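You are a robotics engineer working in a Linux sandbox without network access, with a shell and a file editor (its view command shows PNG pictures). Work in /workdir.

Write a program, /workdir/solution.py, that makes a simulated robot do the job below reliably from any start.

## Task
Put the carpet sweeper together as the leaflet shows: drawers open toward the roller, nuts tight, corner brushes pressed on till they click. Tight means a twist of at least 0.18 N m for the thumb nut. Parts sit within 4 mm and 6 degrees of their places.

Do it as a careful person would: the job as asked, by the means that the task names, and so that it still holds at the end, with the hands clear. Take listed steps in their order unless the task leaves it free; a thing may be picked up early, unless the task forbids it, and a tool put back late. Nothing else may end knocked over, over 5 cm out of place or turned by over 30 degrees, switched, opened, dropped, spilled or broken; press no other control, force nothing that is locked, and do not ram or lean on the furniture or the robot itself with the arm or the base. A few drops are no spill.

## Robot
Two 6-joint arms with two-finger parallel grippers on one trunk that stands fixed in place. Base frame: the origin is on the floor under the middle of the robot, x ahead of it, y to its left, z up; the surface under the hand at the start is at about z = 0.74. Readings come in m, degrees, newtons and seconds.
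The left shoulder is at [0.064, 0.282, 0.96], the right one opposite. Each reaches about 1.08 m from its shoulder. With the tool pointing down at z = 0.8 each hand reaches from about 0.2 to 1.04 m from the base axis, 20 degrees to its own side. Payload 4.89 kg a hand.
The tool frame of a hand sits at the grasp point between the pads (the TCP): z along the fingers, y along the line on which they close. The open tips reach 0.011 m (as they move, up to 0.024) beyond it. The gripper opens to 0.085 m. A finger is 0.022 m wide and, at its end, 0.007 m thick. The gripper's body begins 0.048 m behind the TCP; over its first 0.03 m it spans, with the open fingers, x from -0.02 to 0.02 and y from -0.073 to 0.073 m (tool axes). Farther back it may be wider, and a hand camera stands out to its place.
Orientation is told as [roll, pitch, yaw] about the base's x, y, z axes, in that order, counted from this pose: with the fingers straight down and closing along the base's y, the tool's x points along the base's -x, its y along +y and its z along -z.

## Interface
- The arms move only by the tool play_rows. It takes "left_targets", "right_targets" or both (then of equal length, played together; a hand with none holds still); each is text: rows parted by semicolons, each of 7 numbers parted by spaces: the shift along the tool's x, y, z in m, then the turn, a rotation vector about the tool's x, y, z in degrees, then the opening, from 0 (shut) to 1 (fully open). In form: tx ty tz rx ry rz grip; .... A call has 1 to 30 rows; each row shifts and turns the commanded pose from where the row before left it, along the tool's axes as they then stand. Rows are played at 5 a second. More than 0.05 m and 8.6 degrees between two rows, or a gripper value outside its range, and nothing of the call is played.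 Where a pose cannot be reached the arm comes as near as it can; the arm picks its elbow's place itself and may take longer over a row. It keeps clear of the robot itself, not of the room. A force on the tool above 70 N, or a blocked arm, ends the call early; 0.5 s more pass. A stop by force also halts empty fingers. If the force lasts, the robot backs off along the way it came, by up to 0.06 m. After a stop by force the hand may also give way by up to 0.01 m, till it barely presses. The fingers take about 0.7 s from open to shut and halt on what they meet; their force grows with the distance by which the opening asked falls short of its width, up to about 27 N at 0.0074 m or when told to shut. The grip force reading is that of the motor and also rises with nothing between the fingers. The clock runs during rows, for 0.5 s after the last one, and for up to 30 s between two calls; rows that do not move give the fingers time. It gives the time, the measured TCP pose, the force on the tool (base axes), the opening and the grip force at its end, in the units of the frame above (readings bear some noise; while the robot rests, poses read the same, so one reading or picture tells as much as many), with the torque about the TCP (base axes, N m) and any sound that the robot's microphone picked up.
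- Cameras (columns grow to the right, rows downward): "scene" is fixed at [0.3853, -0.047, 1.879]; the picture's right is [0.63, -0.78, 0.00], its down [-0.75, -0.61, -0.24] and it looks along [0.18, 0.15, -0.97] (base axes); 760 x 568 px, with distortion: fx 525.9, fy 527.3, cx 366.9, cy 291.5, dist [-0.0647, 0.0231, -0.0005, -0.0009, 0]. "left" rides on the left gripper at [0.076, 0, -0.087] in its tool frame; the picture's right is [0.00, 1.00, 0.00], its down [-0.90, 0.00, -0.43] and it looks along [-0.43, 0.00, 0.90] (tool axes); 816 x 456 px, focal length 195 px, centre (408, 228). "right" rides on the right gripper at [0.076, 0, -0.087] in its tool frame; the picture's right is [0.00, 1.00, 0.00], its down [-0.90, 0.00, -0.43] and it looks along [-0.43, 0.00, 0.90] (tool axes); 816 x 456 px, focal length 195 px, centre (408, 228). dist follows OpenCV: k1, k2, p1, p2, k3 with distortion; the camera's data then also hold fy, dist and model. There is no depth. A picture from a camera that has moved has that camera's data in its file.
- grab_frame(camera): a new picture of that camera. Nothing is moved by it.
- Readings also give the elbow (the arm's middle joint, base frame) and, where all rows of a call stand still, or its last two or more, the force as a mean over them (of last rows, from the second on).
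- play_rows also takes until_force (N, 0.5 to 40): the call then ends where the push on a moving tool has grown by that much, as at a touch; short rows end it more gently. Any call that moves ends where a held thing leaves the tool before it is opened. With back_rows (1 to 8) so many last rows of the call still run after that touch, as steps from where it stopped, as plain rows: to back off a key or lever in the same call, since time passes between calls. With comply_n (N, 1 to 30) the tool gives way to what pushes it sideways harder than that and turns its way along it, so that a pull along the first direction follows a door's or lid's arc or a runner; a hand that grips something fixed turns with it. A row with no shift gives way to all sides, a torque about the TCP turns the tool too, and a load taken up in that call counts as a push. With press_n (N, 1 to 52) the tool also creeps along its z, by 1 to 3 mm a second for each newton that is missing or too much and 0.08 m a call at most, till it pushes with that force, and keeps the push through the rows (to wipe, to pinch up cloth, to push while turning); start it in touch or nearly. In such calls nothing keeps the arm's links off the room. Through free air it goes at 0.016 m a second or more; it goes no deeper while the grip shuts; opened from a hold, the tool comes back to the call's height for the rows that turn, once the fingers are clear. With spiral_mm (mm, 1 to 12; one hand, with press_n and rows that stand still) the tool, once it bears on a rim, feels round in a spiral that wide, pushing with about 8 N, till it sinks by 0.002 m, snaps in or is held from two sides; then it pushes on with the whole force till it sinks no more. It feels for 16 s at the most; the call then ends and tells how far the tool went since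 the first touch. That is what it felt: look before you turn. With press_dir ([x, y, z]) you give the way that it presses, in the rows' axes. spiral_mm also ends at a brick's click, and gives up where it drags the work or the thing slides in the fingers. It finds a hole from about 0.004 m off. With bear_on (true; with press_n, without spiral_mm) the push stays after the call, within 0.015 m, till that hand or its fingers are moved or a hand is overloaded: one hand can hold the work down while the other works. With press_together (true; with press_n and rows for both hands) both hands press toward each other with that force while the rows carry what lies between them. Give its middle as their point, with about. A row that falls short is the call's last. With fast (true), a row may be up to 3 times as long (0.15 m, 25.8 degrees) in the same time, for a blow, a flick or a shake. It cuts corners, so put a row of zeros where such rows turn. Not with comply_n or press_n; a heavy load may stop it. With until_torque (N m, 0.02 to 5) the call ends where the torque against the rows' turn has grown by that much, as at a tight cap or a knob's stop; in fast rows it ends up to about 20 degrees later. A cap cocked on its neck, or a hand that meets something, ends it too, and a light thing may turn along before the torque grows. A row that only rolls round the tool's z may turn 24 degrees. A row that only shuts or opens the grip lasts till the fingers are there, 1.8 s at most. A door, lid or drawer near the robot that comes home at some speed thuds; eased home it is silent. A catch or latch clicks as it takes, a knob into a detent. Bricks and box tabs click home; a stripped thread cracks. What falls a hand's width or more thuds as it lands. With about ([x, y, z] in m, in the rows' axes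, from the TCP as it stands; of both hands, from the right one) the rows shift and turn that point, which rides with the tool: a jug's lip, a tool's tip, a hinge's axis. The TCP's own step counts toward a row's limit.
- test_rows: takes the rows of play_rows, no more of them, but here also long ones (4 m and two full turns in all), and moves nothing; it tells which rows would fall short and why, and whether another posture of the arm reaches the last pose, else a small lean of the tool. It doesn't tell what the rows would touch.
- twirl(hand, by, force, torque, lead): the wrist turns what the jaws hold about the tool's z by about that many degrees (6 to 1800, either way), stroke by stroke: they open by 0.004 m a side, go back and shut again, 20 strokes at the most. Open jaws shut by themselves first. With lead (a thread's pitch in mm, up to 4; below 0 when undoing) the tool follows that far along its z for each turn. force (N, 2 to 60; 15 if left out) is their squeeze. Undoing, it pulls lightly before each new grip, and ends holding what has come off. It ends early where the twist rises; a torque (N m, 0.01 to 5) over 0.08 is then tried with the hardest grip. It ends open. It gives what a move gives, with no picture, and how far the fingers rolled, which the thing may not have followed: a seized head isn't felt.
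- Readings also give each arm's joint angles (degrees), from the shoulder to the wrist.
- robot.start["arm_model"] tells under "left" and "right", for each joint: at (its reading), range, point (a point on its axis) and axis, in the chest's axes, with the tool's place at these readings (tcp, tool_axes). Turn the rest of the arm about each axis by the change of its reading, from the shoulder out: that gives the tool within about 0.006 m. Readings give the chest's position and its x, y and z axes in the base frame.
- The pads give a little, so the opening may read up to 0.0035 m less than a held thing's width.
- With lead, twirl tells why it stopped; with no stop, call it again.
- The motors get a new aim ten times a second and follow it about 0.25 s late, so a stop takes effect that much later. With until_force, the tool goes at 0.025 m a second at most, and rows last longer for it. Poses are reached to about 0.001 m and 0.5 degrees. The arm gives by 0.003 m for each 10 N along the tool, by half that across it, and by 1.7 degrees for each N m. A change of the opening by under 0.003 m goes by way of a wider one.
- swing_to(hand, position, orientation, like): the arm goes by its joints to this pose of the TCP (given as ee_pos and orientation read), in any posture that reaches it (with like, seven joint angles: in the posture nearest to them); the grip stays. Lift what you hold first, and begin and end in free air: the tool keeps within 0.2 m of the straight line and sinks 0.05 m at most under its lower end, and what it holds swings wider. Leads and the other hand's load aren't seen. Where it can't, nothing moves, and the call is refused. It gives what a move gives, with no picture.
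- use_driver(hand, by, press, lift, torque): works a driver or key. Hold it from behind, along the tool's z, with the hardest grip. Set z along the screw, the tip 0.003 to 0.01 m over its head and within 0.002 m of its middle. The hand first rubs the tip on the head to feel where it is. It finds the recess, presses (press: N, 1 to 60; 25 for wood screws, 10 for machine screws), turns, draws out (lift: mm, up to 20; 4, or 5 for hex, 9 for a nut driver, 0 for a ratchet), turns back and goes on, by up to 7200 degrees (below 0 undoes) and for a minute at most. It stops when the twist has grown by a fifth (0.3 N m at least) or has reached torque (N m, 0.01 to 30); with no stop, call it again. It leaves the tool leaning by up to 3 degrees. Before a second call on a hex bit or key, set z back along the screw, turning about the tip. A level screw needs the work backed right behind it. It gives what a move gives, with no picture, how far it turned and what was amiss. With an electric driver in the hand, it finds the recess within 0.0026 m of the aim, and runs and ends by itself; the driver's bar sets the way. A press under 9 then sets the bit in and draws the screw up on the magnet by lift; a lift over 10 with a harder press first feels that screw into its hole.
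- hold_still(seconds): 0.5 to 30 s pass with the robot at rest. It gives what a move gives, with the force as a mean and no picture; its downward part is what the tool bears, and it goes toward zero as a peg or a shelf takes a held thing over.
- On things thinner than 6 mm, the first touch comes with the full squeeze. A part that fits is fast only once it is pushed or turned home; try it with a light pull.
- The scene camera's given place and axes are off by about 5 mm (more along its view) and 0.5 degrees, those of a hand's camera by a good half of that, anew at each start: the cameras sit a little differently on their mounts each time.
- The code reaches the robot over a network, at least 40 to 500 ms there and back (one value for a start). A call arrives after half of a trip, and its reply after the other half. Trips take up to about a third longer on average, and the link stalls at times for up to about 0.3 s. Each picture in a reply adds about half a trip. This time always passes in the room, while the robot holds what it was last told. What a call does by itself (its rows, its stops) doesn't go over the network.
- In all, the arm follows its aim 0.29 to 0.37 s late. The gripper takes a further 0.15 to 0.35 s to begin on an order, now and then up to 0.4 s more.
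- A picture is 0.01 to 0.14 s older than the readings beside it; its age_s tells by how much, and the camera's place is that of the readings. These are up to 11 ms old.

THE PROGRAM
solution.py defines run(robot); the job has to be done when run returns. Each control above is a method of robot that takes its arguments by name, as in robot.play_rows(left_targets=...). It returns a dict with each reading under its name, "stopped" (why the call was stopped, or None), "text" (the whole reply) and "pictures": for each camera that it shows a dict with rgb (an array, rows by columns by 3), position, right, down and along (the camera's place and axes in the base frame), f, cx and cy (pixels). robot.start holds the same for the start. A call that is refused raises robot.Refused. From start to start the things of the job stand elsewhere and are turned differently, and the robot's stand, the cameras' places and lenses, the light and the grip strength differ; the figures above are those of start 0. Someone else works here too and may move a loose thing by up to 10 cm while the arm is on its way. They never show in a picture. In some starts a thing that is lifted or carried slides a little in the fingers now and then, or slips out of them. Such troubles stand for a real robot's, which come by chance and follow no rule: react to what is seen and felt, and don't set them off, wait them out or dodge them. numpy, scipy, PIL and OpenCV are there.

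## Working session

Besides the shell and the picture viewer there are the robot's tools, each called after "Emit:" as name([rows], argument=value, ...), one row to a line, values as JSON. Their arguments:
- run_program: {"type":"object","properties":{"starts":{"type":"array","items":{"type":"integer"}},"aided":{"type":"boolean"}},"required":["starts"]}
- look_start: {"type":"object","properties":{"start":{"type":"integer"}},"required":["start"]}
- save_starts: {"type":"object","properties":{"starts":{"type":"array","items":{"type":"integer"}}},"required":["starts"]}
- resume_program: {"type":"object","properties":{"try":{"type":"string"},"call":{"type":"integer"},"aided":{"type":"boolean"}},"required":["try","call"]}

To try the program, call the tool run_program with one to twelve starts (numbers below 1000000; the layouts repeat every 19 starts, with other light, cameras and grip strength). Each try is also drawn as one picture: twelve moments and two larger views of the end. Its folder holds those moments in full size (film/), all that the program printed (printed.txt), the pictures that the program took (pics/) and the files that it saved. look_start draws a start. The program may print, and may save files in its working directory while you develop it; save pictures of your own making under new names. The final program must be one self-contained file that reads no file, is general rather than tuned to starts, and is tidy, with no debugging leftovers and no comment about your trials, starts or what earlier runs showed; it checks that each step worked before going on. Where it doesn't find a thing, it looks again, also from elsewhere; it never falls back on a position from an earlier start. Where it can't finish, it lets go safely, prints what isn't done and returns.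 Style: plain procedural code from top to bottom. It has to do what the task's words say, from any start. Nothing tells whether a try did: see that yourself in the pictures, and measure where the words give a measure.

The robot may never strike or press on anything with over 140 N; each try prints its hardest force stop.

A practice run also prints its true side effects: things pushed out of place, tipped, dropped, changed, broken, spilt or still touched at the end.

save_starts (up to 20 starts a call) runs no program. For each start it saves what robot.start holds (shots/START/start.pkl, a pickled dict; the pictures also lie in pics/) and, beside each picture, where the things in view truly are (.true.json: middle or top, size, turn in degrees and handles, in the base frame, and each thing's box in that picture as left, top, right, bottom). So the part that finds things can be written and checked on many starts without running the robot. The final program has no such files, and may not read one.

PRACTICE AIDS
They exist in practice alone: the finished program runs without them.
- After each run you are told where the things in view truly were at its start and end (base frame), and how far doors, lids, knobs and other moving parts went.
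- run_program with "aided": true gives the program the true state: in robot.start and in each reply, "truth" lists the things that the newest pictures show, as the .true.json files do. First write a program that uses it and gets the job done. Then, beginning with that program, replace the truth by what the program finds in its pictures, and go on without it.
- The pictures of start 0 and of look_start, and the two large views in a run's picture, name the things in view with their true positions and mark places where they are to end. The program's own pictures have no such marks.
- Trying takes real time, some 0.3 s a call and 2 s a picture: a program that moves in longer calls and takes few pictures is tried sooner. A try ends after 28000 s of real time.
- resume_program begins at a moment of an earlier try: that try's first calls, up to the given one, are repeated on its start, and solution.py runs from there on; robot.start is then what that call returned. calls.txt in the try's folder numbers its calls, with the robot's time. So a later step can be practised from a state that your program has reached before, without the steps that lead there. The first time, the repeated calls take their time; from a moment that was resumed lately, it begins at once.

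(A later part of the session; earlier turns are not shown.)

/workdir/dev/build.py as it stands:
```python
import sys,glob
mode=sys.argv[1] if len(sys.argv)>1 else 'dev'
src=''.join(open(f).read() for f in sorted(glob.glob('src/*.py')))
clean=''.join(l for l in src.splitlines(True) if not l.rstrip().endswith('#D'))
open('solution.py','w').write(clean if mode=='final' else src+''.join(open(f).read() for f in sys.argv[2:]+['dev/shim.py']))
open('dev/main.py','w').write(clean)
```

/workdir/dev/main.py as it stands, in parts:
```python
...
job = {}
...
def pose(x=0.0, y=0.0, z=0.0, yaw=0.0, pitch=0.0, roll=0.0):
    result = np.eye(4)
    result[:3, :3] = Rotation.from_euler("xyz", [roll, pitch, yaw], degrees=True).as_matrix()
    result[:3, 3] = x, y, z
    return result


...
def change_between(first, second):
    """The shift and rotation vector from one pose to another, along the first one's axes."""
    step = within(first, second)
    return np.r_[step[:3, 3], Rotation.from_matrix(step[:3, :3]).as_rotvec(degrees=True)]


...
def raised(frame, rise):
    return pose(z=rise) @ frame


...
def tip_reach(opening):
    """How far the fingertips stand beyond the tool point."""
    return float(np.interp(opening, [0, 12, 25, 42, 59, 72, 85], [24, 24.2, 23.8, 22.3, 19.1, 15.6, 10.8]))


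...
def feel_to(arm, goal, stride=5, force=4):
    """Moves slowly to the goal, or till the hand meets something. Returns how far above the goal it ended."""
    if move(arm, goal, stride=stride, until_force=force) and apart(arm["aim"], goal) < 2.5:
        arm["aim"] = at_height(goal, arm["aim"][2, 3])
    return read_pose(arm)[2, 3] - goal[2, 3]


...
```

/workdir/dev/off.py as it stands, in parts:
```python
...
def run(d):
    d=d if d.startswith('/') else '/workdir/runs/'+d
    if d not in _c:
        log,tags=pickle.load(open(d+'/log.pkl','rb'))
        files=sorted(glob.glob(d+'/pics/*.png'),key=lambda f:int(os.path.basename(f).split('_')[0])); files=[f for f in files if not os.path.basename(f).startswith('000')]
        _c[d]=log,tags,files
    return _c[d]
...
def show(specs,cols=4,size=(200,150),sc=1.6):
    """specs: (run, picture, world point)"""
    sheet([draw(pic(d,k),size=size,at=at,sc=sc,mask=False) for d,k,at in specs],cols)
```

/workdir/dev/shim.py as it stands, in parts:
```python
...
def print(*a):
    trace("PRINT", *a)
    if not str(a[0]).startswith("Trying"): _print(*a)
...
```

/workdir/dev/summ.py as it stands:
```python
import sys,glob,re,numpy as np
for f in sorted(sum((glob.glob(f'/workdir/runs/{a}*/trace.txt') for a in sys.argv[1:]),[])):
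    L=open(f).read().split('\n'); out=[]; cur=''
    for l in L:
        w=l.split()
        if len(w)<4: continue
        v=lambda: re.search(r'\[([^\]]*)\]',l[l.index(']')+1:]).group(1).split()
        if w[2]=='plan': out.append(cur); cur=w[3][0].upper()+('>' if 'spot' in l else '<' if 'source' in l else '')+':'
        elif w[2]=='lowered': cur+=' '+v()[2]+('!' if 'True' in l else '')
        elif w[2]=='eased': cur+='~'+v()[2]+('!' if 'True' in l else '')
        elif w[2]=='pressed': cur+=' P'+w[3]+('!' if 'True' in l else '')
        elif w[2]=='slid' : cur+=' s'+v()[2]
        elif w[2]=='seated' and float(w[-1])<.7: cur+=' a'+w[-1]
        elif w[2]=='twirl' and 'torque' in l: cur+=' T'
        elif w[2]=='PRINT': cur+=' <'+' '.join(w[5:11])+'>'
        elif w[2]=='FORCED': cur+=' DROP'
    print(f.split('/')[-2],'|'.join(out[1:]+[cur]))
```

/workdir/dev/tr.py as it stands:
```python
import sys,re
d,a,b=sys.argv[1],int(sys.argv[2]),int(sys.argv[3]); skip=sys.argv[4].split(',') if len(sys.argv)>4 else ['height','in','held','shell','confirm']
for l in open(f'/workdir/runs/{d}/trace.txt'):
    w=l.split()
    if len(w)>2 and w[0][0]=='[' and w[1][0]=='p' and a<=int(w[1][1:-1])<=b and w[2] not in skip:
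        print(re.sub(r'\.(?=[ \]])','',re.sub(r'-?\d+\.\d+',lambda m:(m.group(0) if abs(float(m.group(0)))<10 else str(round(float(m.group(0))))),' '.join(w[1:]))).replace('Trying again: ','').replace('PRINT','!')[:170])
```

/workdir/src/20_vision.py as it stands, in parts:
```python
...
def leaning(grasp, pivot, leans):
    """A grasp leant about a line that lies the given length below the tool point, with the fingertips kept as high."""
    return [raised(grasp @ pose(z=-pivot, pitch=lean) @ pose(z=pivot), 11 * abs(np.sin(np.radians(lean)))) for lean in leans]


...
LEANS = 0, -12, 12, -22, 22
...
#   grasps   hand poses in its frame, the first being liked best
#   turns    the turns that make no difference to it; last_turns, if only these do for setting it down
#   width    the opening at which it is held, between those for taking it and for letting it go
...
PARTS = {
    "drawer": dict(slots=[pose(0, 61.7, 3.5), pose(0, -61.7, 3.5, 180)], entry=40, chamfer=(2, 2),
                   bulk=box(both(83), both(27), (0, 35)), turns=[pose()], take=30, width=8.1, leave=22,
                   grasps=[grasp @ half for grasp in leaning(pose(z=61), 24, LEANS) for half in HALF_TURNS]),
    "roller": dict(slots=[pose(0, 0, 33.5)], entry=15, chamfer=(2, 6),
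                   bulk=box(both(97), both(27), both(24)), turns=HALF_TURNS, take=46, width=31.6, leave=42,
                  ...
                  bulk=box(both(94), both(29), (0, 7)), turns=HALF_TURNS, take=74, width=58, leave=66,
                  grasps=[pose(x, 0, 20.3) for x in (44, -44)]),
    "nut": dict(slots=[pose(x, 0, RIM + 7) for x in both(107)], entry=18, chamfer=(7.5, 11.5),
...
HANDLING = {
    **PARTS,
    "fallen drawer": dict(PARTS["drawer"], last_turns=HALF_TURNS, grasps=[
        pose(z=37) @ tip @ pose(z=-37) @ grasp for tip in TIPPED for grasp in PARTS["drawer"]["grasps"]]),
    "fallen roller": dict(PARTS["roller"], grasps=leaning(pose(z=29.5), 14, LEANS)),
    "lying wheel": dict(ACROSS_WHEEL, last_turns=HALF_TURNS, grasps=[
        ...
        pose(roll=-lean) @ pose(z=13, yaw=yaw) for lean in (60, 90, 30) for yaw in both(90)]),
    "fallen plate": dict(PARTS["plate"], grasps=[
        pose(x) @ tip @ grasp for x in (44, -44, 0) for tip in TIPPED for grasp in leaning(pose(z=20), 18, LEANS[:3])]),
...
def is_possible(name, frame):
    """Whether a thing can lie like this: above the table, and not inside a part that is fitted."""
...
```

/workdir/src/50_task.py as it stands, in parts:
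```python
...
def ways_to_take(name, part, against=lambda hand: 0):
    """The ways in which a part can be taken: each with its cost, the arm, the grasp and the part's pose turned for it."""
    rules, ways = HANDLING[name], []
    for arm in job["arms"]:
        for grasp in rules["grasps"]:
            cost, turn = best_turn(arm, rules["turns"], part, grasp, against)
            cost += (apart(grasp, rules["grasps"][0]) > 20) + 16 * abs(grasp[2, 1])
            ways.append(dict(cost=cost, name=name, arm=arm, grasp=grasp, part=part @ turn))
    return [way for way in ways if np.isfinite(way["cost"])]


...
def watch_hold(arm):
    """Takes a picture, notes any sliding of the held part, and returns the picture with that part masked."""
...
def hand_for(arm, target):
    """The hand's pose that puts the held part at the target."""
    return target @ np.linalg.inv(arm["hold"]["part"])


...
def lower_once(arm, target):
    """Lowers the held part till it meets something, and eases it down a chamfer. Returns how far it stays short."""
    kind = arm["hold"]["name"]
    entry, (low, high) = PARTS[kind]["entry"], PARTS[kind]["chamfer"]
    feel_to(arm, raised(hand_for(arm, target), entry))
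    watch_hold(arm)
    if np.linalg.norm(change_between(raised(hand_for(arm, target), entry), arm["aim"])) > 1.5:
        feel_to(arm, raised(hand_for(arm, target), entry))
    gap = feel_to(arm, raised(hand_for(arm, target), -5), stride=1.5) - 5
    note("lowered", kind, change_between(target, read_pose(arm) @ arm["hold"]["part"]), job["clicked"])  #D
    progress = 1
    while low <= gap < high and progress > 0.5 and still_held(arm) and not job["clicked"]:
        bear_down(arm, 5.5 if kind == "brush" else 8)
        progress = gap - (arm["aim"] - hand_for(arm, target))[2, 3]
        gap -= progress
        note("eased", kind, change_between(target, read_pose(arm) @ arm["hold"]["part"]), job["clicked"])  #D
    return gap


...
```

View /workdir/v/a.png

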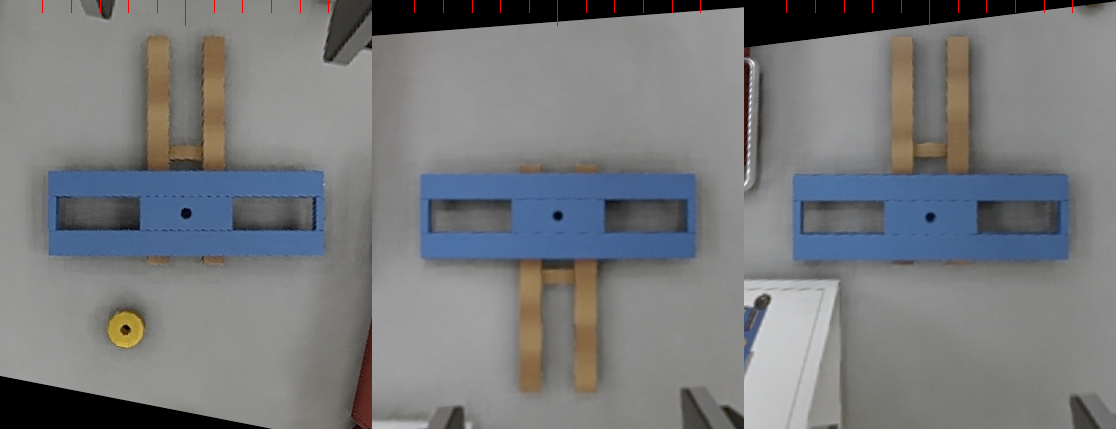

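```bash
cd /workdir && python3 - <<'EOF'
def sub(f,a,b):
    s=open(f).read(); assert s.count(a)==1,(f,a,s.count(a)); open(f,'w').write(s.replace(a,b))
sub('src/20_vision.py',"leaning(pose(z=61), 24, LEANS)","leaning(pose(z=59.4), 24, LEANS)")
sub('src/20_vision.py',"#   turns    the turns","#   spare    how much deeper it is taken, for a firmer hold, where it lies above the table\n#   turns    the turns")
sub('src/20_vision.py',"""                  grasps=[pose(x, 0, 20.3) for x in (44, -44)]),""","""                  grasps=[pose(x, 0, 20.3) for x in (44, -44)], spare=9),""")
sub('src/20_vision.py',""""fallen plate": dict(PARTS["plate"], grasps=[""",""""fallen plate": dict(PARTS["plate"], spare=0, grasps=[""")
sub('src/50_task.py',"""    rules, ways = HANDLING[name], []
    for arm in job["arms"]:
        for grasp in rules["grasps"]:
""","""    rules, ways = HANDLING[name], []
    deeper = np.clip(part[2, 3], 0, rules.get("spare", 0))
    for arm in job["arms"]:
        for grasp in (raised(grasp, -deeper) for grasp in rules["grasps"]):
""")
sub('src/50_task.py','''    """Lowers the held part till it meets something, and eases it down a chamfer. Returns how far it stays short."""
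    kind = arm["hold"]["name"]
    entry, (low, high) = PARTS[kind]["entry"], PARTS[kind]["chamfer"]
    feel_to(arm, raised(hand_for(arm, target), entry))
    watch_hold(arm)
    if np.linalg.norm(change_between(raised(hand_for(arm, target), entry), arm["aim"])) > 1.5:
        feel_to(arm, raised(hand_for(arm, target), entry))
    gap = feel_to(arm, raised(hand_for(arm, target), -5), stride=1.5) - 5
''','''    """Lowers the held part till it meets something, and eases it down a chamfer. Returns how far it stays short.

    Fingertips that reach below the part come down on the work first; it has that far to sink when it is let go.
    """
    kind = arm["hold"]["name"]
    entry, (low, high) = PARTS[kind]["entry"], PARTS[kind]["chamfer"]
    feel_to(arm, raised(hand_for(arm, target), entry))
    watch_hold(arm)
    if np.linalg.norm(change_between(raised(hand_for(arm, target), entry), arm["aim"])) > 1.5:
        feel_to(arm, raised(hand_for(arm, target), entry))
    target = raised(target, max(arm["hold"]["part"][2, 3] + tip_reach(arm["hold"]["width"]), 0))
    gap = feel_to(arm, raised(hand_for(arm, target), -5), stride=1.5) - 5
''')
EOF
grep -n "entry" src/50_task.py
```

```text
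246:    entry, (low, high) = PARTS[kind]["entry"], PARTS[kind]["chamfer"]
247:    feel_to(arm, raised(hand_for(arm, target), entry))
249:    if np.linalg.norm(change_between(raised(hand_for(arm, target), entry), arm["aim"])) > 1.5:
250:        feel_to(arm, raised(hand_for(arm, target), entry))
275:        move(arm, raised(arm["aim"], max(PARTS[kind]["entry"] - gap, 3)), stride=10)
```

```bash
cd /workdir && python3 dev/build.py dev && python3 -c "import solution"
```

```text
(no output)
```

Emit:
run_program(starts=[38,39,40,41,42,43,44,45,46,47,48,49], aided=true)

```text
start 38: the program ran to its end; ended at 1323 s after 568 calls; force stops 0; side effects: none; picture: runs/020_start38/film.png
truly, at the start (base frame, m): sweeper shell middle [0.462, 0.027, 0.768], turned 3.0 degrees; brush roller middle [0.469, 0.33, 0.765], turned 24.0 degrees; sweeper wheel middle [0.82, 0.437, 0.774], turned 170.0 degrees; sweeper wheel middle [0.811, 0.386, 0.774], turned 170.0 degrees; sweeper wheel middle [0.802, 0.335, 0.774], turned 170.0 degrees; sweeper wheel middle [0.794, 0.284, 0.774], turned 170.0 degrees; dust drawer middle [0.605, 0.348, 0.764], turned -95.0 degrees; axle plate middle [0.663, -0.305, 0.753], turned 8.0 degrees; dust drawer middle [0.69, 0.339, 0.764], turned -85.0 degrees; axle plate middle [0.752, -0.292, 0.753], turned 8.0 degrees; thumb nut middle [0.58, -0.279, 0.746], turned 26.0 degrees; corner brush middle [0.407, -0.22, 0.751], turned 135.0 degrees; thumb nut middle [0.752, -0.029, 0.746], turned 139.0 degrees; corner brush middle [0.443, -0.345, 0.751], turned 31.0 degrees; wheel cradle middle [0.806, 0.361, 0.759], turned -100.0 degrees; plate rest middle [0.707, -0.299, 0.745], turned -82.0 degrees
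truly, at the end (base frame, m): sweeper shell middle [0.461, 0.027, 0.768], turned 4.0 degrees; brush roller middle [0.461, 0.016, 0.774], turned 94.0 degrees; sweeper wheel middle [0.572, -0.037, 0.774], turned 94.0 degrees; sweeper wheel middle [0.35, 0.07, 0.774], turned 94.0 degrees; sweeper wheel middle [0.357, -0.049, 0.774], turned 94.0 degrees; sweeper wheel middle [0.564, 0.084, 0.774], turned 94.0 degrees; dust drawer middle [0.467, -0.045, 0.767], turned -176.0 degrees; axle plate middle [0.355, 0.011, 0.782], turned -176.0 degrees; dust drawer middle [0.457, 0.079, 0.767], turned 3.0 degrees; axle plate middle [0.567, 0.024, 0.782], turned -177.0 degrees; thumb nut middle [0.354, 0.01, 0.792], turned 4.0 degrees; corner brush middle [0.353, -0.102, 0.79], turned 79.0 degrees; thumb nut middle [0.568, 0.024, 0.792], turned 102.0 degrees; corner brush middle [0.582, -0.088, 0.79], turned 139.0 degrees; blue plug middle [0.52, -0.467, 0.746], turned 0.0 degrees; white plug middle [0.567, -0.439, 0.745], turned 0.0 degrees
The sweeper is put together.

start 39: the program ran to its end; ended at 1099 s after 538 calls; force stops 0; side effects: none; picture: runs/020_start39/film.png
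truly, at the start (base frame, m): sweeper shell middle [0.811, 0.079, 0.768], turned -90.0 degrees; brush roller middle [0.674, 0.371, 0.765], turned 1.0 degrees; sweeper wheel middle [0.946, 0.424, 0.774], turned 165.0 degrees; sweeper wheel middle [0.932, 0.373, 0.774], turned 165.0 degrees; sweeper wheel middle [0.919, 0.323, 0.774], turned 165.0 degrees; sweeper wheel middle [0.906, 0.273, 0.774], turned 165.0 degrees; dust drawer middle [0.536, 0.227, 0.764], turned -72.0 degrees; axle plate middle [0.842, -0.202, 0.753], turned -3.0 degrees; dust drawer middle [0.791, 0.373, 0.764], turned -112.0 degrees; axle plate middle [0.932, -0.206, 0.753], turned -3.0 degrees; thumb nut middle [0.776, -0.271, 0.746], turned 22.0 degrees; corner brush middle [0.779, -0.363, 0.751], turned 179.0 degrees; thumb nut middle [0.554, 0.051, 0.746], turned 176.0 degrees; corner brush middle [0.554, -0.093, 0.751], turned -79.0 degrees; white plug middle [0.717, -0.389, 0.745], turned 0.0 degrees; blue plug middle [0.67, -0.417, 0.746], turned 0.0 degrees
truly, at the end (base frame, m): sweeper shell middle [0.809, 0.079, 0.768], turned -90.0 degrees; brush roller middle [0.799, 0.08, 0.774], turned 180.0 degrees; sweeper wheel middle [0.858, 0.187, 0.774], turned -180.0 degrees; sweeper wheel middle [0.738, 0.186, 0.774], turned -180.0 degrees; sweeper wheel middle [0.859, -0.028, 0.774], turned 180.0 degrees; sweeper wheel middle [0.738, -0.028, 0.774], turned -180.0 degrees; dust drawer middle [0.859, 0.081, 0.767], turned -90.0 degrees; axle plate middle [0.799, -0.028, 0.782], turned -91.0 degrees; dust drawer middle [0.736, 0.08, 0.767], turned 90.0 degrees; axle plate middle [0.798, 0.186, 0.782], turned 89.0 degrees; thumb nut middle [0.798, -0.027, 0.792], turned 16.0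 degrees; corner brush middle [0.687, 0.195, 0.79], turned 178.0 degrees; thumb nut middle [0.799, 0.187, 0.792], turned 165.0 degrees; corner brush middle [0.686, -0.035, 0.79], turned -94.0 degrees; blue plug middle [0.67, -0.417, 0.746], turned 0.0 degrees; white plug middle [0.717, -0.389, 0.745], turned 0.0 degrees
The sweeper is put together.

start 40: the program ran to its end; ended at 1046 s after 471 calls; force stops 0; side effects: none; picture: runs/020_start40/film.png
truly, at the start (base frame, m): sweeper shell middle [0.656, -0.021, 0.768], turned -89.0 degrees; brush roller middle [0.501, 0.252, 0.765], turned -19.0 degrees; sweeper wheel middle [0.793, 0.37, 0.774], turned 177.0 degrees; sweeper wheel middle [0.79, 0.318, 0.774], turned 177.0 degrees; sweeper wheel middle [0.788, 0.266, 0.774], turned 177.0 degrees; sweeper wheel middle [0.785, 0.215, 0.774], turned 177.0 degrees; dust drawer middle [0.615, 0.264, 0.764], turned 81.0 degrees; axle plate middle [0.7, -0.295, 0.753], turned 0.0 degrees; dust drawer middle [0.703, 0.267, 0.764], turned -90.0 degrees; axle plate middle [0.79, -0.295, 0.753], turned 0.0 degrees; thumb nut middle [0.491, -0.34, 0.746], turned -80.0 degrees; corner brush middle [0.436, -0.164, 0.751], turned 106.0 degrees; thumb nut middle [0.627, -0.238, 0.746], turned -161.0 degrees; corner brush middle [0.588, -0.32, 0.751], turned 0.0 degrees; plate rest middle [0.745, -0.295, 0.745], turned -90.0 degrees; wheel cradle middle [0.788, 0.292, 0.759], turned -93.0 degrees
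truly, at the end (base frame, m): sweeper shell middle [0.655, -0.02, 0.768], turned -88.0 degrees; brush roller middle [0.644, -0.019, 0.774], turned 2.0 degrees; sweeper wheel middle [0.701, 0.09, 0.774], turned -178.0 degrees; sweeper wheel middle [0.581, 0.087, 0.774], turned -178.0 degrees; sweeper wheel middle [0.709, -0.124, 0.774], turned -178.0 degrees; sweeper wheel middle [0.588, -0.128, 0.774], turned -178.0 degrees; dust drawer middle [0.706, -0.019, 0.767], turned -88.0 degrees; axle plate middle [0.648, -0.126, 0.782], turned 92.0 degrees; dust drawer middle [0.584, -0.021, 0.767], turned 92.0 degrees; axle plate middle [0.642, 0.088, 0.782], turned 92.0 degrees; thumb nut middle [0.648, -0.126, 0.792], turned -59.0 degrees; corner brush middle [0.529, 0.092, 0.79], turned 93.0 degrees; thumb nut middle [0.642, 0.087, 0.792], turned 149.0 degrees; corner brush middle [0.536, -0.138, 0.79], turned 17.0 degrees; blue plug middle [0.52, -0.517, 0.746], turned 0.0 degrees; white plug middle [0.567, -0.489, 0.745], turned 0.0 degrees
The sweeper is put together.

start 41: the program ran to its end; ended at 1537 s after 974 calls; force stops 0; side effects: none; picture: runs/020_start41/film.png
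truly, at the start (base frame, m): sweeper shell middle [0.648, -0.008, 0.768], turned -89.0 degrees; brush roller middle [0.492, 0.276, 0.765], turned 2.0 degrees; sweeper wheel middle [0.787, 0.352, 0.774], turned -178.0 degrees; sweeper wheel middle [0.789, 0.3, 0.774], turned -178.0 degrees; sweeper wheel middle [0.791, 0.249, 0.774], turned -178.0 degrees; sweeper wheel middle [0.793, 0.197, 0.774], turned -178.0 degrees; dust drawer middle [0.584, 0.248, 0.764], turned -97.0 degrees; axle plate middle [0.665, -0.289, 0.753], turned -11.0 degrees; dust drawer middle [0.705, 0.289, 0.764], turned -92.0 degrees; axle plate middle [0.753, -0.307, 0.753], turned -11.0 degrees; thumb nut middle [0.578, -0.314, 0.746], turned 105.0 degrees; corner brush middle [0.485, -0.249, 0.751], turned -49.0 degrees; thumb nut middle [0.417, -0.171, 0.746], turned 131.0 degrees; corner brush middle [0.377, -0.314, 0.751], turned 38.0 degrees; plate rest middle [0.709, -0.298, 0.745], turned -101.0 degrees; wheel cradle middle [0.79, 0.274, 0.759], turned -88.0 degrees
truly, at the end (base frame, m): sweeper shell middle [0.545, -0.209, 0.769], turned -114.0 degrees; brush roller middle [0.492, 0.276, 0.765], turned 2.0 degrees; sweeper wheel middle [0.787, 0.352, 0.774], turned -178.0 degrees; sweeper wheel middle [0.789, 0.3, 0.774], turned -178.0 degrees; sweeper wheel middle [0.791, 0.249, 0.774], turned -178.0 degrees; sweeper wheel middle [0.793, 0.197, 0.774], turned -178.0 degrees; dust drawer middle [0.586, -0.227, 0.767], turned -114.0 degrees; axle plate middle [0.581, -0.46, 0.752], turned 19.0 degrees; dust drawer middle [0.702, 0.288, 0.764], turned -97.0 degrees; axle plate middle [0.665, -0.372, 0.753], turned 10.0 degrees; thumb nut middle [0.523, -0.371, 0.746],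 turned 88.0 degrees; corner brush middle [0.429, -0.328, 0.751], turned -9.0 degrees; thumb nut middle [0.417, -0.171, 0.746], turned 131.0 degrees; corner brush middle [0.377, -0.314, 0.751], turned 38.0 degrees; blue plug middle [0.52, -0.517, 0.746], turned 0.0 degrees; white plug middle [0.554, -0.496, 0.745], turned 19.0 degrees
Stopped: the drawer doesn't go into its place.
Not fitted: 2 x drawer, 1 x roller, 4 x wheel, 2 x plate, 2 x nut, 2 x brush

start 42: the program ran to its end; ended at 1031 s after 504 calls; force stops 0; side effects: none; picture: runs/020_start42/film.png
truly, at the start (base frame, m): sweeper shell middle [0.658, 0.065, 0.768], turned -91.0 degrees; brush roller middle [0.411, 0.255, 0.765], turned 14.0 degrees; sweeper wheel middle [0.784, 0.473, 0.774], turned -176.0 degrees; sweeper wheel middle [0.788, 0.421, 0.774], turned -176.0 degrees; sweeper wheel middle [0.791, 0.369, 0.774], turned -176.0 degrees; sweeper wheel middle [0.795, 0.317, 0.774], turned -176.0 degrees; dust drawer middle [0.554, 0.386, 0.764], turned -94.0 degrees; axle plate middle [0.614, -0.201, 0.753], turned -4.0 degrees; dust drawer middle [0.658, 0.362, 0.764], turned -87.0 degrees; axle plate middle [0.704, -0.207, 0.753], turned -4.0 degrees; thumb nut middle [0.495, -0.133, 0.746], turned 90.0 degrees; corner brush middle [0.433, 0.049, 0.751], turned -131.0 degrees; thumb nut middle [0.439, -0.113, 0.746], turned 175.0 degrees; corner brush middle [0.477, -0.241, 0.751], turned -158.0 degrees; plate rest middle [0.659, -0.204, 0.745], turned -94.0 degrees; wheel cradle middle [0.789, 0.395, 0.759], turned -86.0 degrees
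truly, at the end (base frame, m): sweeper shell middle [0.657, 0.066, 0.768], turned -91.0 degrees; brush roller middle [0.647, 0.066, 0.774], turned -1.0 degrees; sweeper wheel middle [0.709, 0.173, 0.774], turned 179.0 degrees; sweeper wheel middle [0.589, 0.174, 0.774], turned 179.0 degrees; sweeper wheel middle [0.586, -0.039, 0.774], turned 179.0 degrees; sweeper wheel middle [0.706, -0.041, 0.774], turned 180.0 degrees; dust drawer middle [0.708, 0.065, 0.767], turned -91.0 degrees; axle plate middle [0.646, -0.04, 0.782], turned -91.0 degrees; dust drawer middle [0.586, 0.067, 0.767], turned 89.0 degrees; axle plate middle [0.649, 0.174, 0.782], turned -91.0 degrees; thumb nut middle [0.648, 0.174, 0.792], turned 94.0 degrees; corner brush middle [0.537, 0.183, 0.79], turned -133.0 degrees; thumb nut middle [0.645, -0.04, 0.792], turned 160.0 degrees; corner brush middle [0.533, -0.047, 0.79], turned -160.0 degrees; blue plug middle [0.52, -0.417, 0.746], turned 0.0 degrees; white plug middle [0.567, -0.389, 0.745], turned 0.0 degrees
The sweeper is put together.

start 43: the program ran to its end; ended at 1231 s after 559 calls; force stops 0; side effects: none; picture: runs/020_start43/film.png
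truly, at the start (base frame, m): sweeper shell middle [0.751, -0.134, 0.768], turned -90.0 degrees; brush roller middle [0.533, 0.14, 0.765], turned 24.0 degrees; sweeper wheel middle [0.896, 0.238, 0.774], turned -180.0 degrees; sweeper wheel middle [0.896, 0.186, 0.774], turned 180.0 degrees; sweeper wheel middle [0.896, 0.134, 0.774], turned 180.0 degrees; sweeper wheel middle [0.896, 0.082, 0.774], turned -180.0 degrees; dust drawer middle [0.701, 0.163, 0.764], turned -64.0 degrees; axle plate middle [0.783, -0.396, 0.753], turned 0.0 degrees; dust drawer middle [0.813, 0.165, 0.764], turned -90.0 degrees; axle plate middle [0.873, -0.396, 0.753], turned 0.0 degrees; thumb nut middle [0.548, -0.533, 0.746], turned -165.0 degrees; corner brush middle [0.658, -0.477, 0.751], turned -36.0 degrees; thumb nut middle [0.699, -0.345, 0.746], turned -47.0 degrees; corner brush middle [0.556, -0.154, 0.751], turned 40.0 degrees; plate rest middle [0.828, -0.396, 0.745], turned -90.0 degrees; white plug middle [0.667, -0.589, 0.745], turned 0.0 degrees
truly, at the end (base frame, m): sweeper shell middle [0.75, -0.133, 0.768], turned -90.0 degrees; brush roller middle [0.739, -0.132, 0.774], turned 0.0 degrees; sweeper wheel middle [0.679, -0.238, 0.774], turned 180.0 degrees; sweeper wheel middle [0.68, -0.025, 0.774], turned 179.0 degrees; sweeper wheel middle [0.801, -0.025, 0.774], turned 179.0 degrees; sweeper wheel middle [0.799, -0.24, 0.774], turned 180.0 degrees; dust drawer middle [0.802, -0.131, 0.767], turned -91.0 degrees; axle plate middle [0.738, -0.24, 0.782], turned 89.0 degrees; dust drawer middle [0.679, -0.133, 0.767], turned 90.0 degrees; axle plate middle [0.741, -0.026, 0.782], turned 89.0 degrees; thumb nut middle [0.739, -0.24, 0.792], turned -158.0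 degrees; corner brush middle [0.626, -0.247, 0.79], turned -38.0 degrees; thumb nut middle [0.74, -0.026, 0.792], turned -77.0 degrees; corner brush middle [0.628, -0.017, 0.79], turned -7.0 degrees; blue plug middle [0.62, -0.617, 0.746], turned 0.0 degrees; white plug middle [0.667, -0.589, 0.745], turned 0.0 degrees
The sweeper is put together.

start 44: the program ran to its end; ended at 1042 s after 460 calls; force stops 0; side effects: none; picture: runs/020_start44/film.png
truly, at the start (base frame, m): sweeper shell middle [0.775, -0.031, 0.768], turned -91.0 degrees; brush roller middle [0.692, 0.235, 0.765], turned 11.0 degrees; sweeper wheel middle [0.888, 0.336, 0.774], turned -179.0 degrees; sweeper wheel middle [0.889, 0.284, 0.774], turned -179.0 degrees; sweeper wheel middle [0.89, 0.232, 0.774], turned -179.0 degrees; sweeper wheel middle [0.89, 0.18, 0.774], turned -179.0 degrees; dust drawer middle [0.56, 0.079, 0.764], turned -101.0 degrees; axle plate middle [0.78, -0.327, 0.753], turned 1.0 degrees; dust drawer middle [0.807, 0.25, 0.764], turned -90.0 degrees; axle plate middle [0.87, -0.326, 0.753], turned 1.0 degrees; thumb nut middle [0.646, -0.366, 0.746], turned 56.0 degrees; corner brush middle [0.546, -0.179, 0.751], turned -80.0 degrees; thumb nut middle [0.542, -0.048, 0.746], turned 16.0 degrees; corner brush middle [0.501, -0.257, 0.751], turned 38.0 degrees; plate rest middle [0.825, -0.327, 0.745], turned -89.0 degrees; white plug middle [0.667, -0.489, 0.745], turned 0.0 degrees
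truly, at the end (base frame, m): sweeper shell middle [0.773, -0.03, 0.768], turned -90.0 degrees; brush roller middle [0.762, -0.03, 0.774], turned 0.0 degrees; sweeper wheel middle [0.823, 0.077, 0.774], turned 180.0 degrees; sweeper wheel middle [0.702, 0.079, 0.774], turned 180.0 degrees; sweeper wheel middle [0.703, -0.135, 0.774], turned 180.0 degrees; sweeper wheel middle [0.822, -0.138, 0.774], turned 180.0 degrees; dust drawer middle [0.824, -0.029, 0.767], turned -90.0 degrees; axle plate middle [0.763, -0.137, 0.782], turned 89.0 degrees; dust drawer middle [0.701, -0.029, 0.767], turned 90.0 degrees; axle plate middle [0.763, 0.077, 0.782], turned 90.0 degrees; thumb nut middle [0.763, 0.077, 0.792], turned 77.0 degrees; corner brush middle [0.651, 0.086, 0.79], turned -95.0 degrees; thumb nut middle [0.762, -0.137, 0.792], turned -22.0 degrees; corner brush middle [0.65, -0.144, 0.79], turned 38.0 degrees; blue plug middle [0.62, -0.517, 0.746], turned 0.0 degrees; white plug middle [0.667, -0.489, 0.745], turned 0.0 degrees
The sweeper is put together.

start 45: the program ran to its end; ended at 1397 s after 605 calls; force stops 0; side effects: none; picture: runs/020_start45/film.png
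truly, at the start (base frame, m): sweeper shell middle [0.818, -0.015, 0.768], turned -91.0 degrees; brush roller middle [0.567, 0.231, 0.765], turned 29.0 degrees; sweeper wheel middle [0.946, 0.338, 0.774], turned -180.0 degrees; sweeper wheel middle [0.946, 0.286, 0.774], turned 180.0 degrees; sweeper wheel middle [0.946, 0.234, 0.774], turned 180.0 degrees; sweeper wheel middle [0.946, 0.182, 0.774], turned -180.0 degrees; dust drawer middle [0.764, 0.266, 0.764], turned 40.0 degrees; axle plate middle [0.808, -0.319, 0.753], turned -10.0 degrees; dust drawer middle [0.832, 0.438, 0.764], turned -164.0 degrees; axle plate middle [0.896, -0.334, 0.753], turned -10.0 degrees; thumb nut middle [0.707, -0.261, 0.746], turned 98.0 degrees; corner brush middle [0.619, -0.107, 0.751], turned -1.0 degrees; thumb nut middle [0.723, -0.349, 0.746], turned 62.0 degrees; corner brush middle [0.648, -0.257, 0.751], turned -162.0 degrees
truly, at the end (base frame, m): sweeper shell middle [0.817, -0.013, 0.768], turned -91.0 degrees; brush roller middle [0.807, -0.013, 0.774], turned -1.0 degrees; sweeper wheel middle [0.748, 0.095, 0.774], turned 179.0 degrees; sweeper wheel middle [0.866, -0.119, 0.774], turned 179.0 degrees; sweeper wheel middle [0.745, -0.118, 0.774], turned 179.0 degrees; sweeper wheel middle [0.868, 0.093, 0.774], turned 179.0 degrees; dust drawer middle [0.869, -0.012, 0.767], turned -91.0 degrees; axle plate middle [0.808, 0.095, 0.782], turned -91.0 degrees; dust drawer middle [0.745, -0.011, 0.767], turned 89.0 degrees; axle plate middle [0.806, -0.119, 0.782], turned -91.0 degrees; thumb nut middle [0.809, 0.094, 0.792], turned 109.0 degrees; corner brush middle [0.697, 0.104, 0.79], turned -2.0 degrees; thumb nut middle [0.805, -0.12, 0.792], turned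 80.0 degrees; corner brush middle [0.693, -0.126, 0.79], turned 166.0 degrees; blue plug middle [0.67, -0.517, 0.746], turned 0.0 degrees; white plug middle [0.717, -0.489, 0.745], turned 0.0 degrees
The sweeper is put together.

start 46: the program ran to its end; ended at 1034 s after 464 calls; force stops 0; side effects: none; picture: runs/020_start46/film.png
truly, at the start (base frame, m): sweeper shell middle [0.636, 0.029, 0.768], turned -92.0 degrees; brush roller middle [0.488, 0.318, 0.765], turned 7.0 degrees; sweeper wheel middle [0.796, 0.388, 0.774], turned -180.0 degrees; sweeper wheel middle [0.796, 0.336, 0.774], turned 180.0 degrees; sweeper wheel middle [0.796, 0.284, 0.774], turned 180.0 degrees; sweeper wheel middle [0.796, 0.232, 0.774], turned -180.0 degrees; dust drawer middle [0.604, 0.353, 0.764], turned -72.0 degrees; axle plate middle [0.696, -0.259, 0.753], turned 3.0 degrees; dust drawer middle [0.709, 0.307, 0.764], turned -85.0 degrees; axle plate middle [0.786, -0.254, 0.753], turned 3.0 degrees; thumb nut middle [0.511, -0.252, 0.746], turned 4.0 degrees; corner brush middle [0.352, -0.137, 0.751], turned 123.0 degrees; thumb nut middle [0.616, -0.23, 0.746], turned 4.0 degrees; corner brush middle [0.466, -0.171, 0.751], turned -10.0 degrees; plate rest middle [0.741, -0.257, 0.745], turned -87.0 degrees; wheel cradle middle [0.795, 0.31, 0.759], turned -90.0 degrees
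truly, at the end (base frame, m): sweeper shell middle [0.636, 0.029, 0.768], turned -92.0 degrees; brush roller middle [0.626, 0.03, 0.774], turned 178.0 degrees; sweeper wheel middle [0.689, 0.136, 0.774], turned 178.0 degrees; sweeper wheel middle [0.569, 0.139, 0.774], turned 178.0 degrees; sweeper wheel middle [0.683, -0.078, 0.774], turned 179.0 degrees; sweeper wheel middle [0.564, -0.076, 0.774], turned 178.0 degrees; dust drawer middle [0.687, 0.028, 0.767], turned -92.0 degrees; axle plate middle [0.63, 0.137, 0.782], turned 89.0 degrees; dust drawer middle [0.564, 0.032, 0.767], turned 89.0 degrees; axle plate middle [0.623, -0.077, 0.782], turned 89.0 degrees; thumb nut middle [0.623, -0.077, 0.792], turned 17.0 degrees; corner brush middle [0.511, -0.082, 0.79], turned 76.0 degrees; thumb nut middle [0.629, 0.137, 0.792], turned 16.0 degrees; corner brush middle [0.517, 0.148, 0.79], turned 35.0 degrees; blue plug middle [0.52, -0.467, 0.746], turned 0.0 degrees; white plug middle [0.567, -0.439, 0.745], turned 0.0 degrees
The sweeper is put together.

start 47: the program ran to its end; ended at 998 s after 454 calls; force stops 0; side effects: none; picture: runs/020_start47/film.png
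truly, at the start (base frame, m): sweeper shell middle [0.608, 0.034, 0.768], turned -91.0 degrees; brush roller middle [0.494, 0.323, 0.765], turned 23.0 degrees; sweeper wheel middle [0.764, 0.449, 0.774], turned 170.0 degrees; sweeper wheel middle [0.755, 0.397, 0.774], turned 170.0 degrees; sweeper wheel middle [0.747, 0.346, 0.774], turned 170.0 degrees; sweeper wheel middle [0.738, 0.295, 0.774], turned 170.0 degrees; dust drawer middle [0.629, 0.335, 0.764], turned -76.0 degrees; axle plate middle [0.706, -0.281, 0.753], turned -11.0 degrees; dust drawer middle [0.893, 0.442, 0.764], turned 62.0 degrees; axle plate middle [0.795, -0.298, 0.753], turned -11.0 degrees; thumb nut middle [0.605, -0.383, 0.746], turned 88.0 degrees; corner brush middle [0.505, -0.372, 0.751], turned -82.0 degrees; thumb nut middle [0.578, -0.22, 0.746], turned 23.0 degrees; corner brush middle [0.516, -0.246, 0.751], turned 94.0 degrees; wheel cradle middle [0.75, 0.372, 0.759], turned -100.0 degrees; plate rest middle [0.75, -0.289, 0.745], turned -101.0 degrees
truly, at the end (base frame, m): sweeper shell middle [0.607, 0.034, 0.768], turned -90.0 degrees; brush roller middle [0.597, 0.035, 0.774], turned 179.0 degrees; sweeper wheel middle [0.657, 0.141, 0.774], turned 180.0 degrees; sweeper wheel middle [0.537, 0.142, 0.774], turned 180.0 degrees; sweeper wheel middle [0.535, -0.072, 0.774], turned 179.0 degrees; sweeper wheel middle [0.656, -0.072, 0.774], turned 180.0 degrees; dust drawer middle [0.534, 0.036, 0.767], turned 89.0 degrees; axle plate middle [0.597, -0.072, 0.782], turned -90.0 degrees; dust drawer middle [0.659, 0.034, 0.767], turned -90.0 degrees; axle plate middle [0.599, 0.142, 0.782], turned -91.0 degrees; thumb nut middle [0.598, 0.142, 0.792], turned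 164.0 degrees; corner brush middle [0.484, -0.079, 0.79], turned -68.0 degrees; thumb nut middle [0.596, -0.072, 0.792], turned -30.0 degrees; corner brush middle [0.486, 0.151, 0.79], turned 109.0 degrees; blue plug middle [0.52, -0.467, 0.746], turned 0.0 degrees; white plug middle [0.567, -0.439, 0.745], turned 0.0 degrees
The sweeper is put together.

start 48: the program ran to its end; ended at 854 s after 403 calls; force stops 0; side effects: none; picture: runs/020_start48/film.png
truly, at the start (base frame, m): sweeper shell middle [0.819, -0.131, 0.768], turned -88.0 degrees; brush roller middle [0.717, 0.138, 0.765], turned -7.0 degrees; sweeper wheel middle [0.946, 0.238, 0.774], turned -180.0 degrees; sweeper wheel middle [0.946, 0.186, 0.774], turned -180.0 degrees; sweeper wheel middle [0.946, 0.134, 0.774], turned -180.0 degrees; sweeper wheel middle [0.946, 0.082, 0.774], turned -180.0 degrees; dust drawer middle [0.893, 0.401, 0.764], turned -169.0 degrees; axle plate middle [0.85, -0.395, 0.753], turned 0.0 degrees; dust drawer middle [0.838, 0.181, 0.764], turned -95.0 degrees; axle plate middle [0.94, -0.395, 0.753], turned 0.0 degrees; thumb nut middle [0.778, -0.512, 0.746], turned 102.0 degrees; corner brush middle [0.711, -0.382, 0.751], turned 96.0 degrees; thumb nut middle [0.623, -0.25, 0.746], turned -149.0 degrees; corner brush middle [0.601, -0.057, 0.751], turned -129.0 degrees; white plug middle [0.717, -0.589, 0.745], turned 0.0 degrees; blue plug middle [0.67, -0.617, 0.746], turned 0.0 degrees
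truly, at the end (base frame, m): sweeper shell middle [0.819, -0.131, 0.768], turned -88.0 degrees; brush roller middle [0.717, 0.138, 0.765], turned -7.0 degrees; sweeper wheel middle [0.946, 0.238, 0.774], turned -180.0 degrees; sweeper wheel middle [0.946, 0.186, 0.774], turned -180.0 degrees; sweeper wheel middle [0.946, 0.134, 0.774], turned -180.0 degrees; sweeper wheel middle [0.946, 0.082, 0.774], turned -180.0 degrees; dust drawer middle [0.585, -0.163, 0.763], turned -178.0 degrees; axle plate middle [0.85, -0.395, 0.753], turned 0.0 degrees; dust drawer middle [0.747, -0.132, 0.767], turned 92.0 degrees; axle plate middle [0.94, -0.395, 0.753], turned 0.0 degrees; thumb nut middle [0.778, -0.512, 0.746], turned 102.0 degrees; corner brush middle [0.711, -0.382, 0.751], turned 96.0 degrees; thumb nut middle [0.623, -0.25, 0.746], turned -149.0 degrees; corner brush middle [0.601, -0.057, 0.751], turned -129.0 degrees; blue plug middle [0.67, -0.617, 0.746], turned 0.0 degrees; white plug middle [0.717, -0.589, 0.745], turned 0.0 degrees
Stopped: the fingers didn't get hold of the fallen drawer.
Not fitted: 1 x drawer, 1 x roller, 4 x wheel, 2 x plate, 2 x nut, 2 x brush

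start 49: the program ran to its end; ended at 1051 s after 481 calls; force stops 0; side effects: none; picture: runs/020_start49/film.png
truly, at the start (base frame, m): sweeper shell middle [0.704, -0.074, 0.768], turned -86.0 degrees; brush roller middle [0.595, 0.223, 0.765], turned -2.0 degrees; sweeper wheel middle [0.846, 0.288, 0.774], turned -180.0 degrees; sweeper wheel middle [0.846, 0.236, 0.774], turned -180.0 degrees; sweeper wheel middle [0.846, 0.184, 0.774], turned -180.0 degrees; sweeper wheel middle [0.846, 0.132, 0.774], turned -180.0 degrees; dust drawer middle [0.672, 0.203, 0.764], turned -90.0 degrees; axle plate middle [0.75, -0.345, 0.753], turned 0.0 degrees; dust drawer middle [0.76, 0.207, 0.764], turned -93.0 degrees; axle plate middle [0.84, -0.345, 0.753], turned 0.0 degrees; thumb nut middle [0.515, -0.07, 0.746], turned -106.0 degrees; corner brush middle [0.609, -0.338, 0.751], turned 77.0 degrees; thumb nut middle [0.691, -0.502, 0.746], turned -79.0 degrees; corner brush middle [0.494, -0.356, 0.751], turned 151.0 degrees; plate rest middle [0.795, -0.345, 0.745], turned -90.0 degrees; white plug middle [0.617, -0.539, 0.745], turned 0.0 degrees
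truly, at the end (base frame, m): sweeper shell middle [0.703, -0.073, 0.768], turned -85.0 degrees; brush roller middle [0.692, -0.074, 0.774], turned 5.0 degrees; sweeper wheel middle [0.762, -0.174, 0.774], turned -175.0 degrees; sweeper wheel middle [0.642, -0.185, 0.774], turned -175.0 degrees; sweeper wheel middle [0.624, 0.029, 0.774], turned -175.0 degrees; sweeper wheel middle [0.744, 0.039, 0.774], turned -175.0 degrees; dust drawer middle [0.632, -0.079, 0.767], turned 95.0 degrees; axle plate middle [0.702, -0.18, 0.782], turned 95.0 degrees; dust drawer middle [0.753, -0.068, 0.767], turned -85.0 degrees; axle plate middle [0.684, 0.033, 0.782], turned 95.0 degrees; thumb nut middle [0.701, -0.18, 0.792], turned -174.0 degrees; corner brush middle [0.59, -0.197, 0.79], turned 97.0 degrees; thumb nut middle [0.684, 0.033, 0.792], turned -55.0 degrees; corner brush middle [0.571, 0.032, 0.79], turned 156.0 degrees; blue plug middle [0.57, -0.567, 0.746], turned 0.0 degrees; white plug middle [0.617, -0.539, 0.745], turned 0.0 degrees
The sweeper is put together.
```

```bash
cd /workdir
python3 dev/summ.py 020 | cut -c1-330; cd dev; python3 tr.py 020_start41 20 45 height,STOP,leads,close | head -50
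```

```text
020_start38 D: <the drawer isn't where it was.>|D: s-2.8 0.6|D: -0.4|R: -0.3 a0.65|W: -0.2|W: -0.1|W: s-5.2 3.4~0.5|W: -0.|P: s-5.5 5. 5. 5.3 5. 15.5 4.9 4.9 5. 16. 4.7 <the plate doesn't go into its>|P: -0.5|P: -0.|N: 6.2 T T|N: 5.9 T T|B: 0.5 P0.10!|B: 0.3! <is put together.>
020_start39 D: -0.7|D: -0.2|R: s2.3 2.2~2.1 s0.5 2.5~2.3 s0.1 2.6~2.6 2.4~2.3 2.5~2.4 s0.2 3.7~2.5~2.5 s-2.8 s2.8 2.5~2.4 s0.1 2.1~1.9 a0.55|W: 0.1|W: 3.2~0.7|W: 0.2|W: 0.2|P: -0.4|P>:|P: 0.6|N: 10.9~10.9 6.1 T T|N: 11.3~11.3 6.2 T T|B: 7.9~0.1!|B: 0.3! <is put together.>
020_start40 D: -0.1|D: 35.4 35.2 -0.2|R: -0.2 a0.69|W: 3.5~0.1|W: -0.2|W: 0.7|W: -0.2|P: -0.5|P: -0.2|N: 6.2 T T|N: 5.9 T T|B: 0.1!|B: -0.2! <is put together.>
020_start41 D: <the drawer slipped out of the>|D: <the shell isn't where it was.>|D: 49.2 45.7 40.4 s0.2 40.4 36.4 34.9 57.6 57.4 27.8 27.2 <the drawer doesn't go into its>|D: s-3.4 s0.4 33.1 s-5.2 35.7 35.5 36.1 s-0.9 35. s3.1 36.8 s-3.5 33. s0.8 33.8 33.9 33.7 <the drawer doesn't go into its>|D: s1.2 28.2 s0.9 28.9 37.9 37.6 s
020_start42 D: s-5.6 35.9 35.7 36. 36. 35.9 0.3|D: -0.1|R: 4.6~0.1|W: 3.8~0.1|W: 0.2|W: 0.1|W: 4.2~-0.|P: -0.4|P: -0.3|N: 6.1 T T|N: 6.2 T T|B: 9. 9. 8.8 0.5 P0.40!|B: -0.1! <is put together.>
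020_start43 D: -0.4|D: s-2.3 s-4.9 0.2|R: -0.4|W: 4.6~0.4|W: 0.|W: 4.5~0.1|W: 2.6~0.|P: s-3.3 14.9 14.7 14.7 14.7 2.5 14.5 14.7 13.5 2.4 14.5 <the plate doesn't go into its>|P: 11.2 -0.2|P: -0.|N: 11.5~11.5 6.3 T T|N: 6.4 T T|B: -0.5!|B: 8.9 0.2! <is put together.>
020_start44 D: 35.4 -0.4|D: -0.7|R: -0.4|W: 4.~-0.1|W: 0.2|W: 0.1|W: 0.3|P: -0.7|P: -0.3|N: 6.3 T T|N: 6.3 T T|B: -0.4!|B: 0.2! <is put together.>
020_start45 D: 7.2 -0.4|D: <the fingers met something on the>|D: -0.5|R: s2.5 3.3~2.~2. 2.5~2.2 s0.1 2.3~2. s0.3 2.9~2.5 5.8~5.6 s0.7 2.7~2.5 s-2.7 s2.1 5.2~1.9 a0.59|W: 0.2|W: 0.5|W: 0.3|W: 0.2|P: 0.|P: 6.5 0.1|N: 11.4~11.3 11.3~11.3 11.1~11.1 11.5 6.4 T T|N>: <the nut isn't where it was.>|N>:|N: 10.4~6.2 T T|B: 0.3!|B: <the fi
020_start46 D: -0.5|D: -0.6|R: s-0. 3.~-1.|W: 0.2|W: 0.1|W: 4.5~0.1|W: -0.|P: -0.6|P: -0.2|N: 10.5~5.8 T T|N: 5.9 T T|B: -0.3!|B: -1.3! <is put together.>
020_start47 D: -0.8|D: -0.6|R: 0.|W: 3.6~-0.1|W: -0.1|W: 0.2|W: -0.|P: -0.2|P: -0.2|N: 9.8~5.9 T T|N: 6. T T|B: 0.1!|B: -0.2! <is put together.>
020_start48 D: -0.|D>:|D: <the right hand was stopped: stopped>|F>: <the fingers didn't get hold of>|F>: <the fingers didn't get hold of>|F>: <the fingers didn't get hold of>|F>: <the fingers didn't get hold of>|F>: <the fingers didn't get hold of>|F>: <the fingers didn't get hold of>|F>: <the fingers didn't get hold of>|F>: <th
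020_start49 D: -0.4|D: <the drawer isn't where it was.>|D: -0.3|R: -0.1|W: -0.|W: 3.4~0.1|W: 0.2|W: 0.|P: -0.5|P: -0.3|N: 6.3 T T|N: 11.3~11.3 6.2 T T|B: -0.2!|B: -0.1! <is put together.>
p20] calibrated left [637 -7.3 -0 -89] [ 1.9 0.5 1.1 0 -0.1 0.2] [1 1 1 1 1 1]
p22] confirm drawer [ 0.1 -0.7 -0 ] 1.00
p22] drawer side 0.82
p22] plan drawer [584 248 0 -97 0 0 ] right [83 -0 -0 ] [699 -6.7 63 91 -0 -0 ]
p23] confirm drawer [ 0.3 0.6 -0.1] 1.00
p23] width 7.90
p24] confirm drawer [0.1 0.2 0 ] 1.00
p24] held [ 1 -0 -0.4 0 0 0 ] [-0.1 -0.1 0.5 0 -0.1 -0.1]
p25] in hand shaded drawer [ 0.2 0 0.6 -0 -0.2 -0 ] 0.35 1.00 1.00 1.00 7.90
p25] shell [ 0.3 0.3 -0 ] 1.00
p25] ! the drawer slipped out of the fingers.
p26] shell [-0.4 -0.4 -0 ] 0.90
p34] confirm drawer [ 0.3 -0.4 -0 ] 1.00
p34] drawer side 0.78
p34] plan drawer [704 289 0 -92 0 0 ] left [88 -0 -0 ] [575 -7.7 63 -90 0 0 ]
p35] confirm drawer [-0.1 0.5 0 ] 1.00
p35] width 7.80
p36] confirm drawer [ 0.3 -1 -0.1] 0.97
p36] held [-0.5 0 -0.2 0 0 0 ] [-0.1 -0 0.3 0 -0.1 -0 ]
p37] in hand shaded drawer [-0.1 0.1 -0.1 -0 0.2 0.2] 0.29 0.95 0.95 0.95 7.80
p37] shell [ 3.2 -1.3 -1.1] 0.03
p37] ! the shell isn't where it was.
p37] set down [ 0.6 -0.7 0.4 0 -0.1 0.1]
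p38] shell [ 0.4 0.1 -0.5] 0.01
```

```bash
cd /workdir/dev && python3 - <<'EOF'
from off import *
d='020_start41'
log,tags,_=run(d); last={}
for k in range(24,len(tags)+1):
    i=tags[k-1][0]; T=log[i][2].get('truth') or []
    t0=next(x[2]['time'] for x in log[i::-1] if 'time' in x[2])
    cur={n:[((1000*np.array(t['centre'])-M.TABLE).round().astype(int).tolist(),t['tilt'],int(t['yaw'])) for t in T if t['name']==n] for n in('sweeper shell','dust drawer')}
    s=cur['sweeper shell']
    if s and (not last or np.abs(np.subtract(s[0][0],last[0][0])).max()>6) or k in(25,26,27,36,37):
        print(k,i,round(t0),cur); last=s or last
    if k>110: break
S=[(d,k,(660,-8,30)) for k in (25,26,28,37)]
show(S,size=(380,260),sc=.8)
EOF
python3 tr.py 020_start41 38 66 height,STOP,leads,close,in,held,confirm,width | head -30
```

```text
24 81 112 {'sweeper shell': [([648, -8, 28], 0, -89)], 'dust drawer': [([584, 248, 24], 0, -97), ([705, 289, 24], 0, -92)]}
25 87 118 {'sweeper shell': [([648, -8, 28], 0, -89)], 'dust drawer': [([648, 52, 112], 0, -90), ([705, 289, 24], 0, -92)]}
26 95 128 {'sweeper shell': [([648, -8, 28], 0, -89)], 'dust drawer': [([697, 1, 54], 54, -90), ([705, 289, 24], 0, -92)]}
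27 98 132 {'sweeper shell': [([648, -8, 28], 0, -89)], 'dust drawer': [([697, 1, 54], 54, -90), ([705, 289, 24], 0, -92)]}
36 128 210 {'sweeper shell': [([648, -8, 28], 0, -89)], 'dust drawer': [([697, 1, 54], 54, -90), ([704, 289, 24], 0, -92)]}
37 134 220 {'sweeper shell': [([545, -209, 29], 0, -114)], 'dust drawer': [([579, -225, 55], 66, -105), ([627, -68, 114], 1, 91)]}
p38] shell [ 0.4 0.1 -0.5] 0.01
p52] calibrated right [ 536 -204 -0 -114] [-2.2 1.8 1.7 -0 -0.2 0.3] [1 1 1 1 1 1]
p58] calibrated left [ 536 -204 0 -114] [ 1.6 0.9 1.7 0.2 -0.1 0.5] [1 1 1 1 1 1]
p61] stray? drawer 1.00 [703 289 0.3 87 -0.1 -1.2]
p61] stray? drawer 0.52 [706 344 0.4 87 0.1 -1.7]
p63] drawer side 0.78
p63] plan drawer [702 288 0 -93 0 0 ] left [-93 0 0 ] [ 592 -230 63 -114 -0 0 ]
p66] shell [ 0.2 0.1 -0.1] 1.00
```

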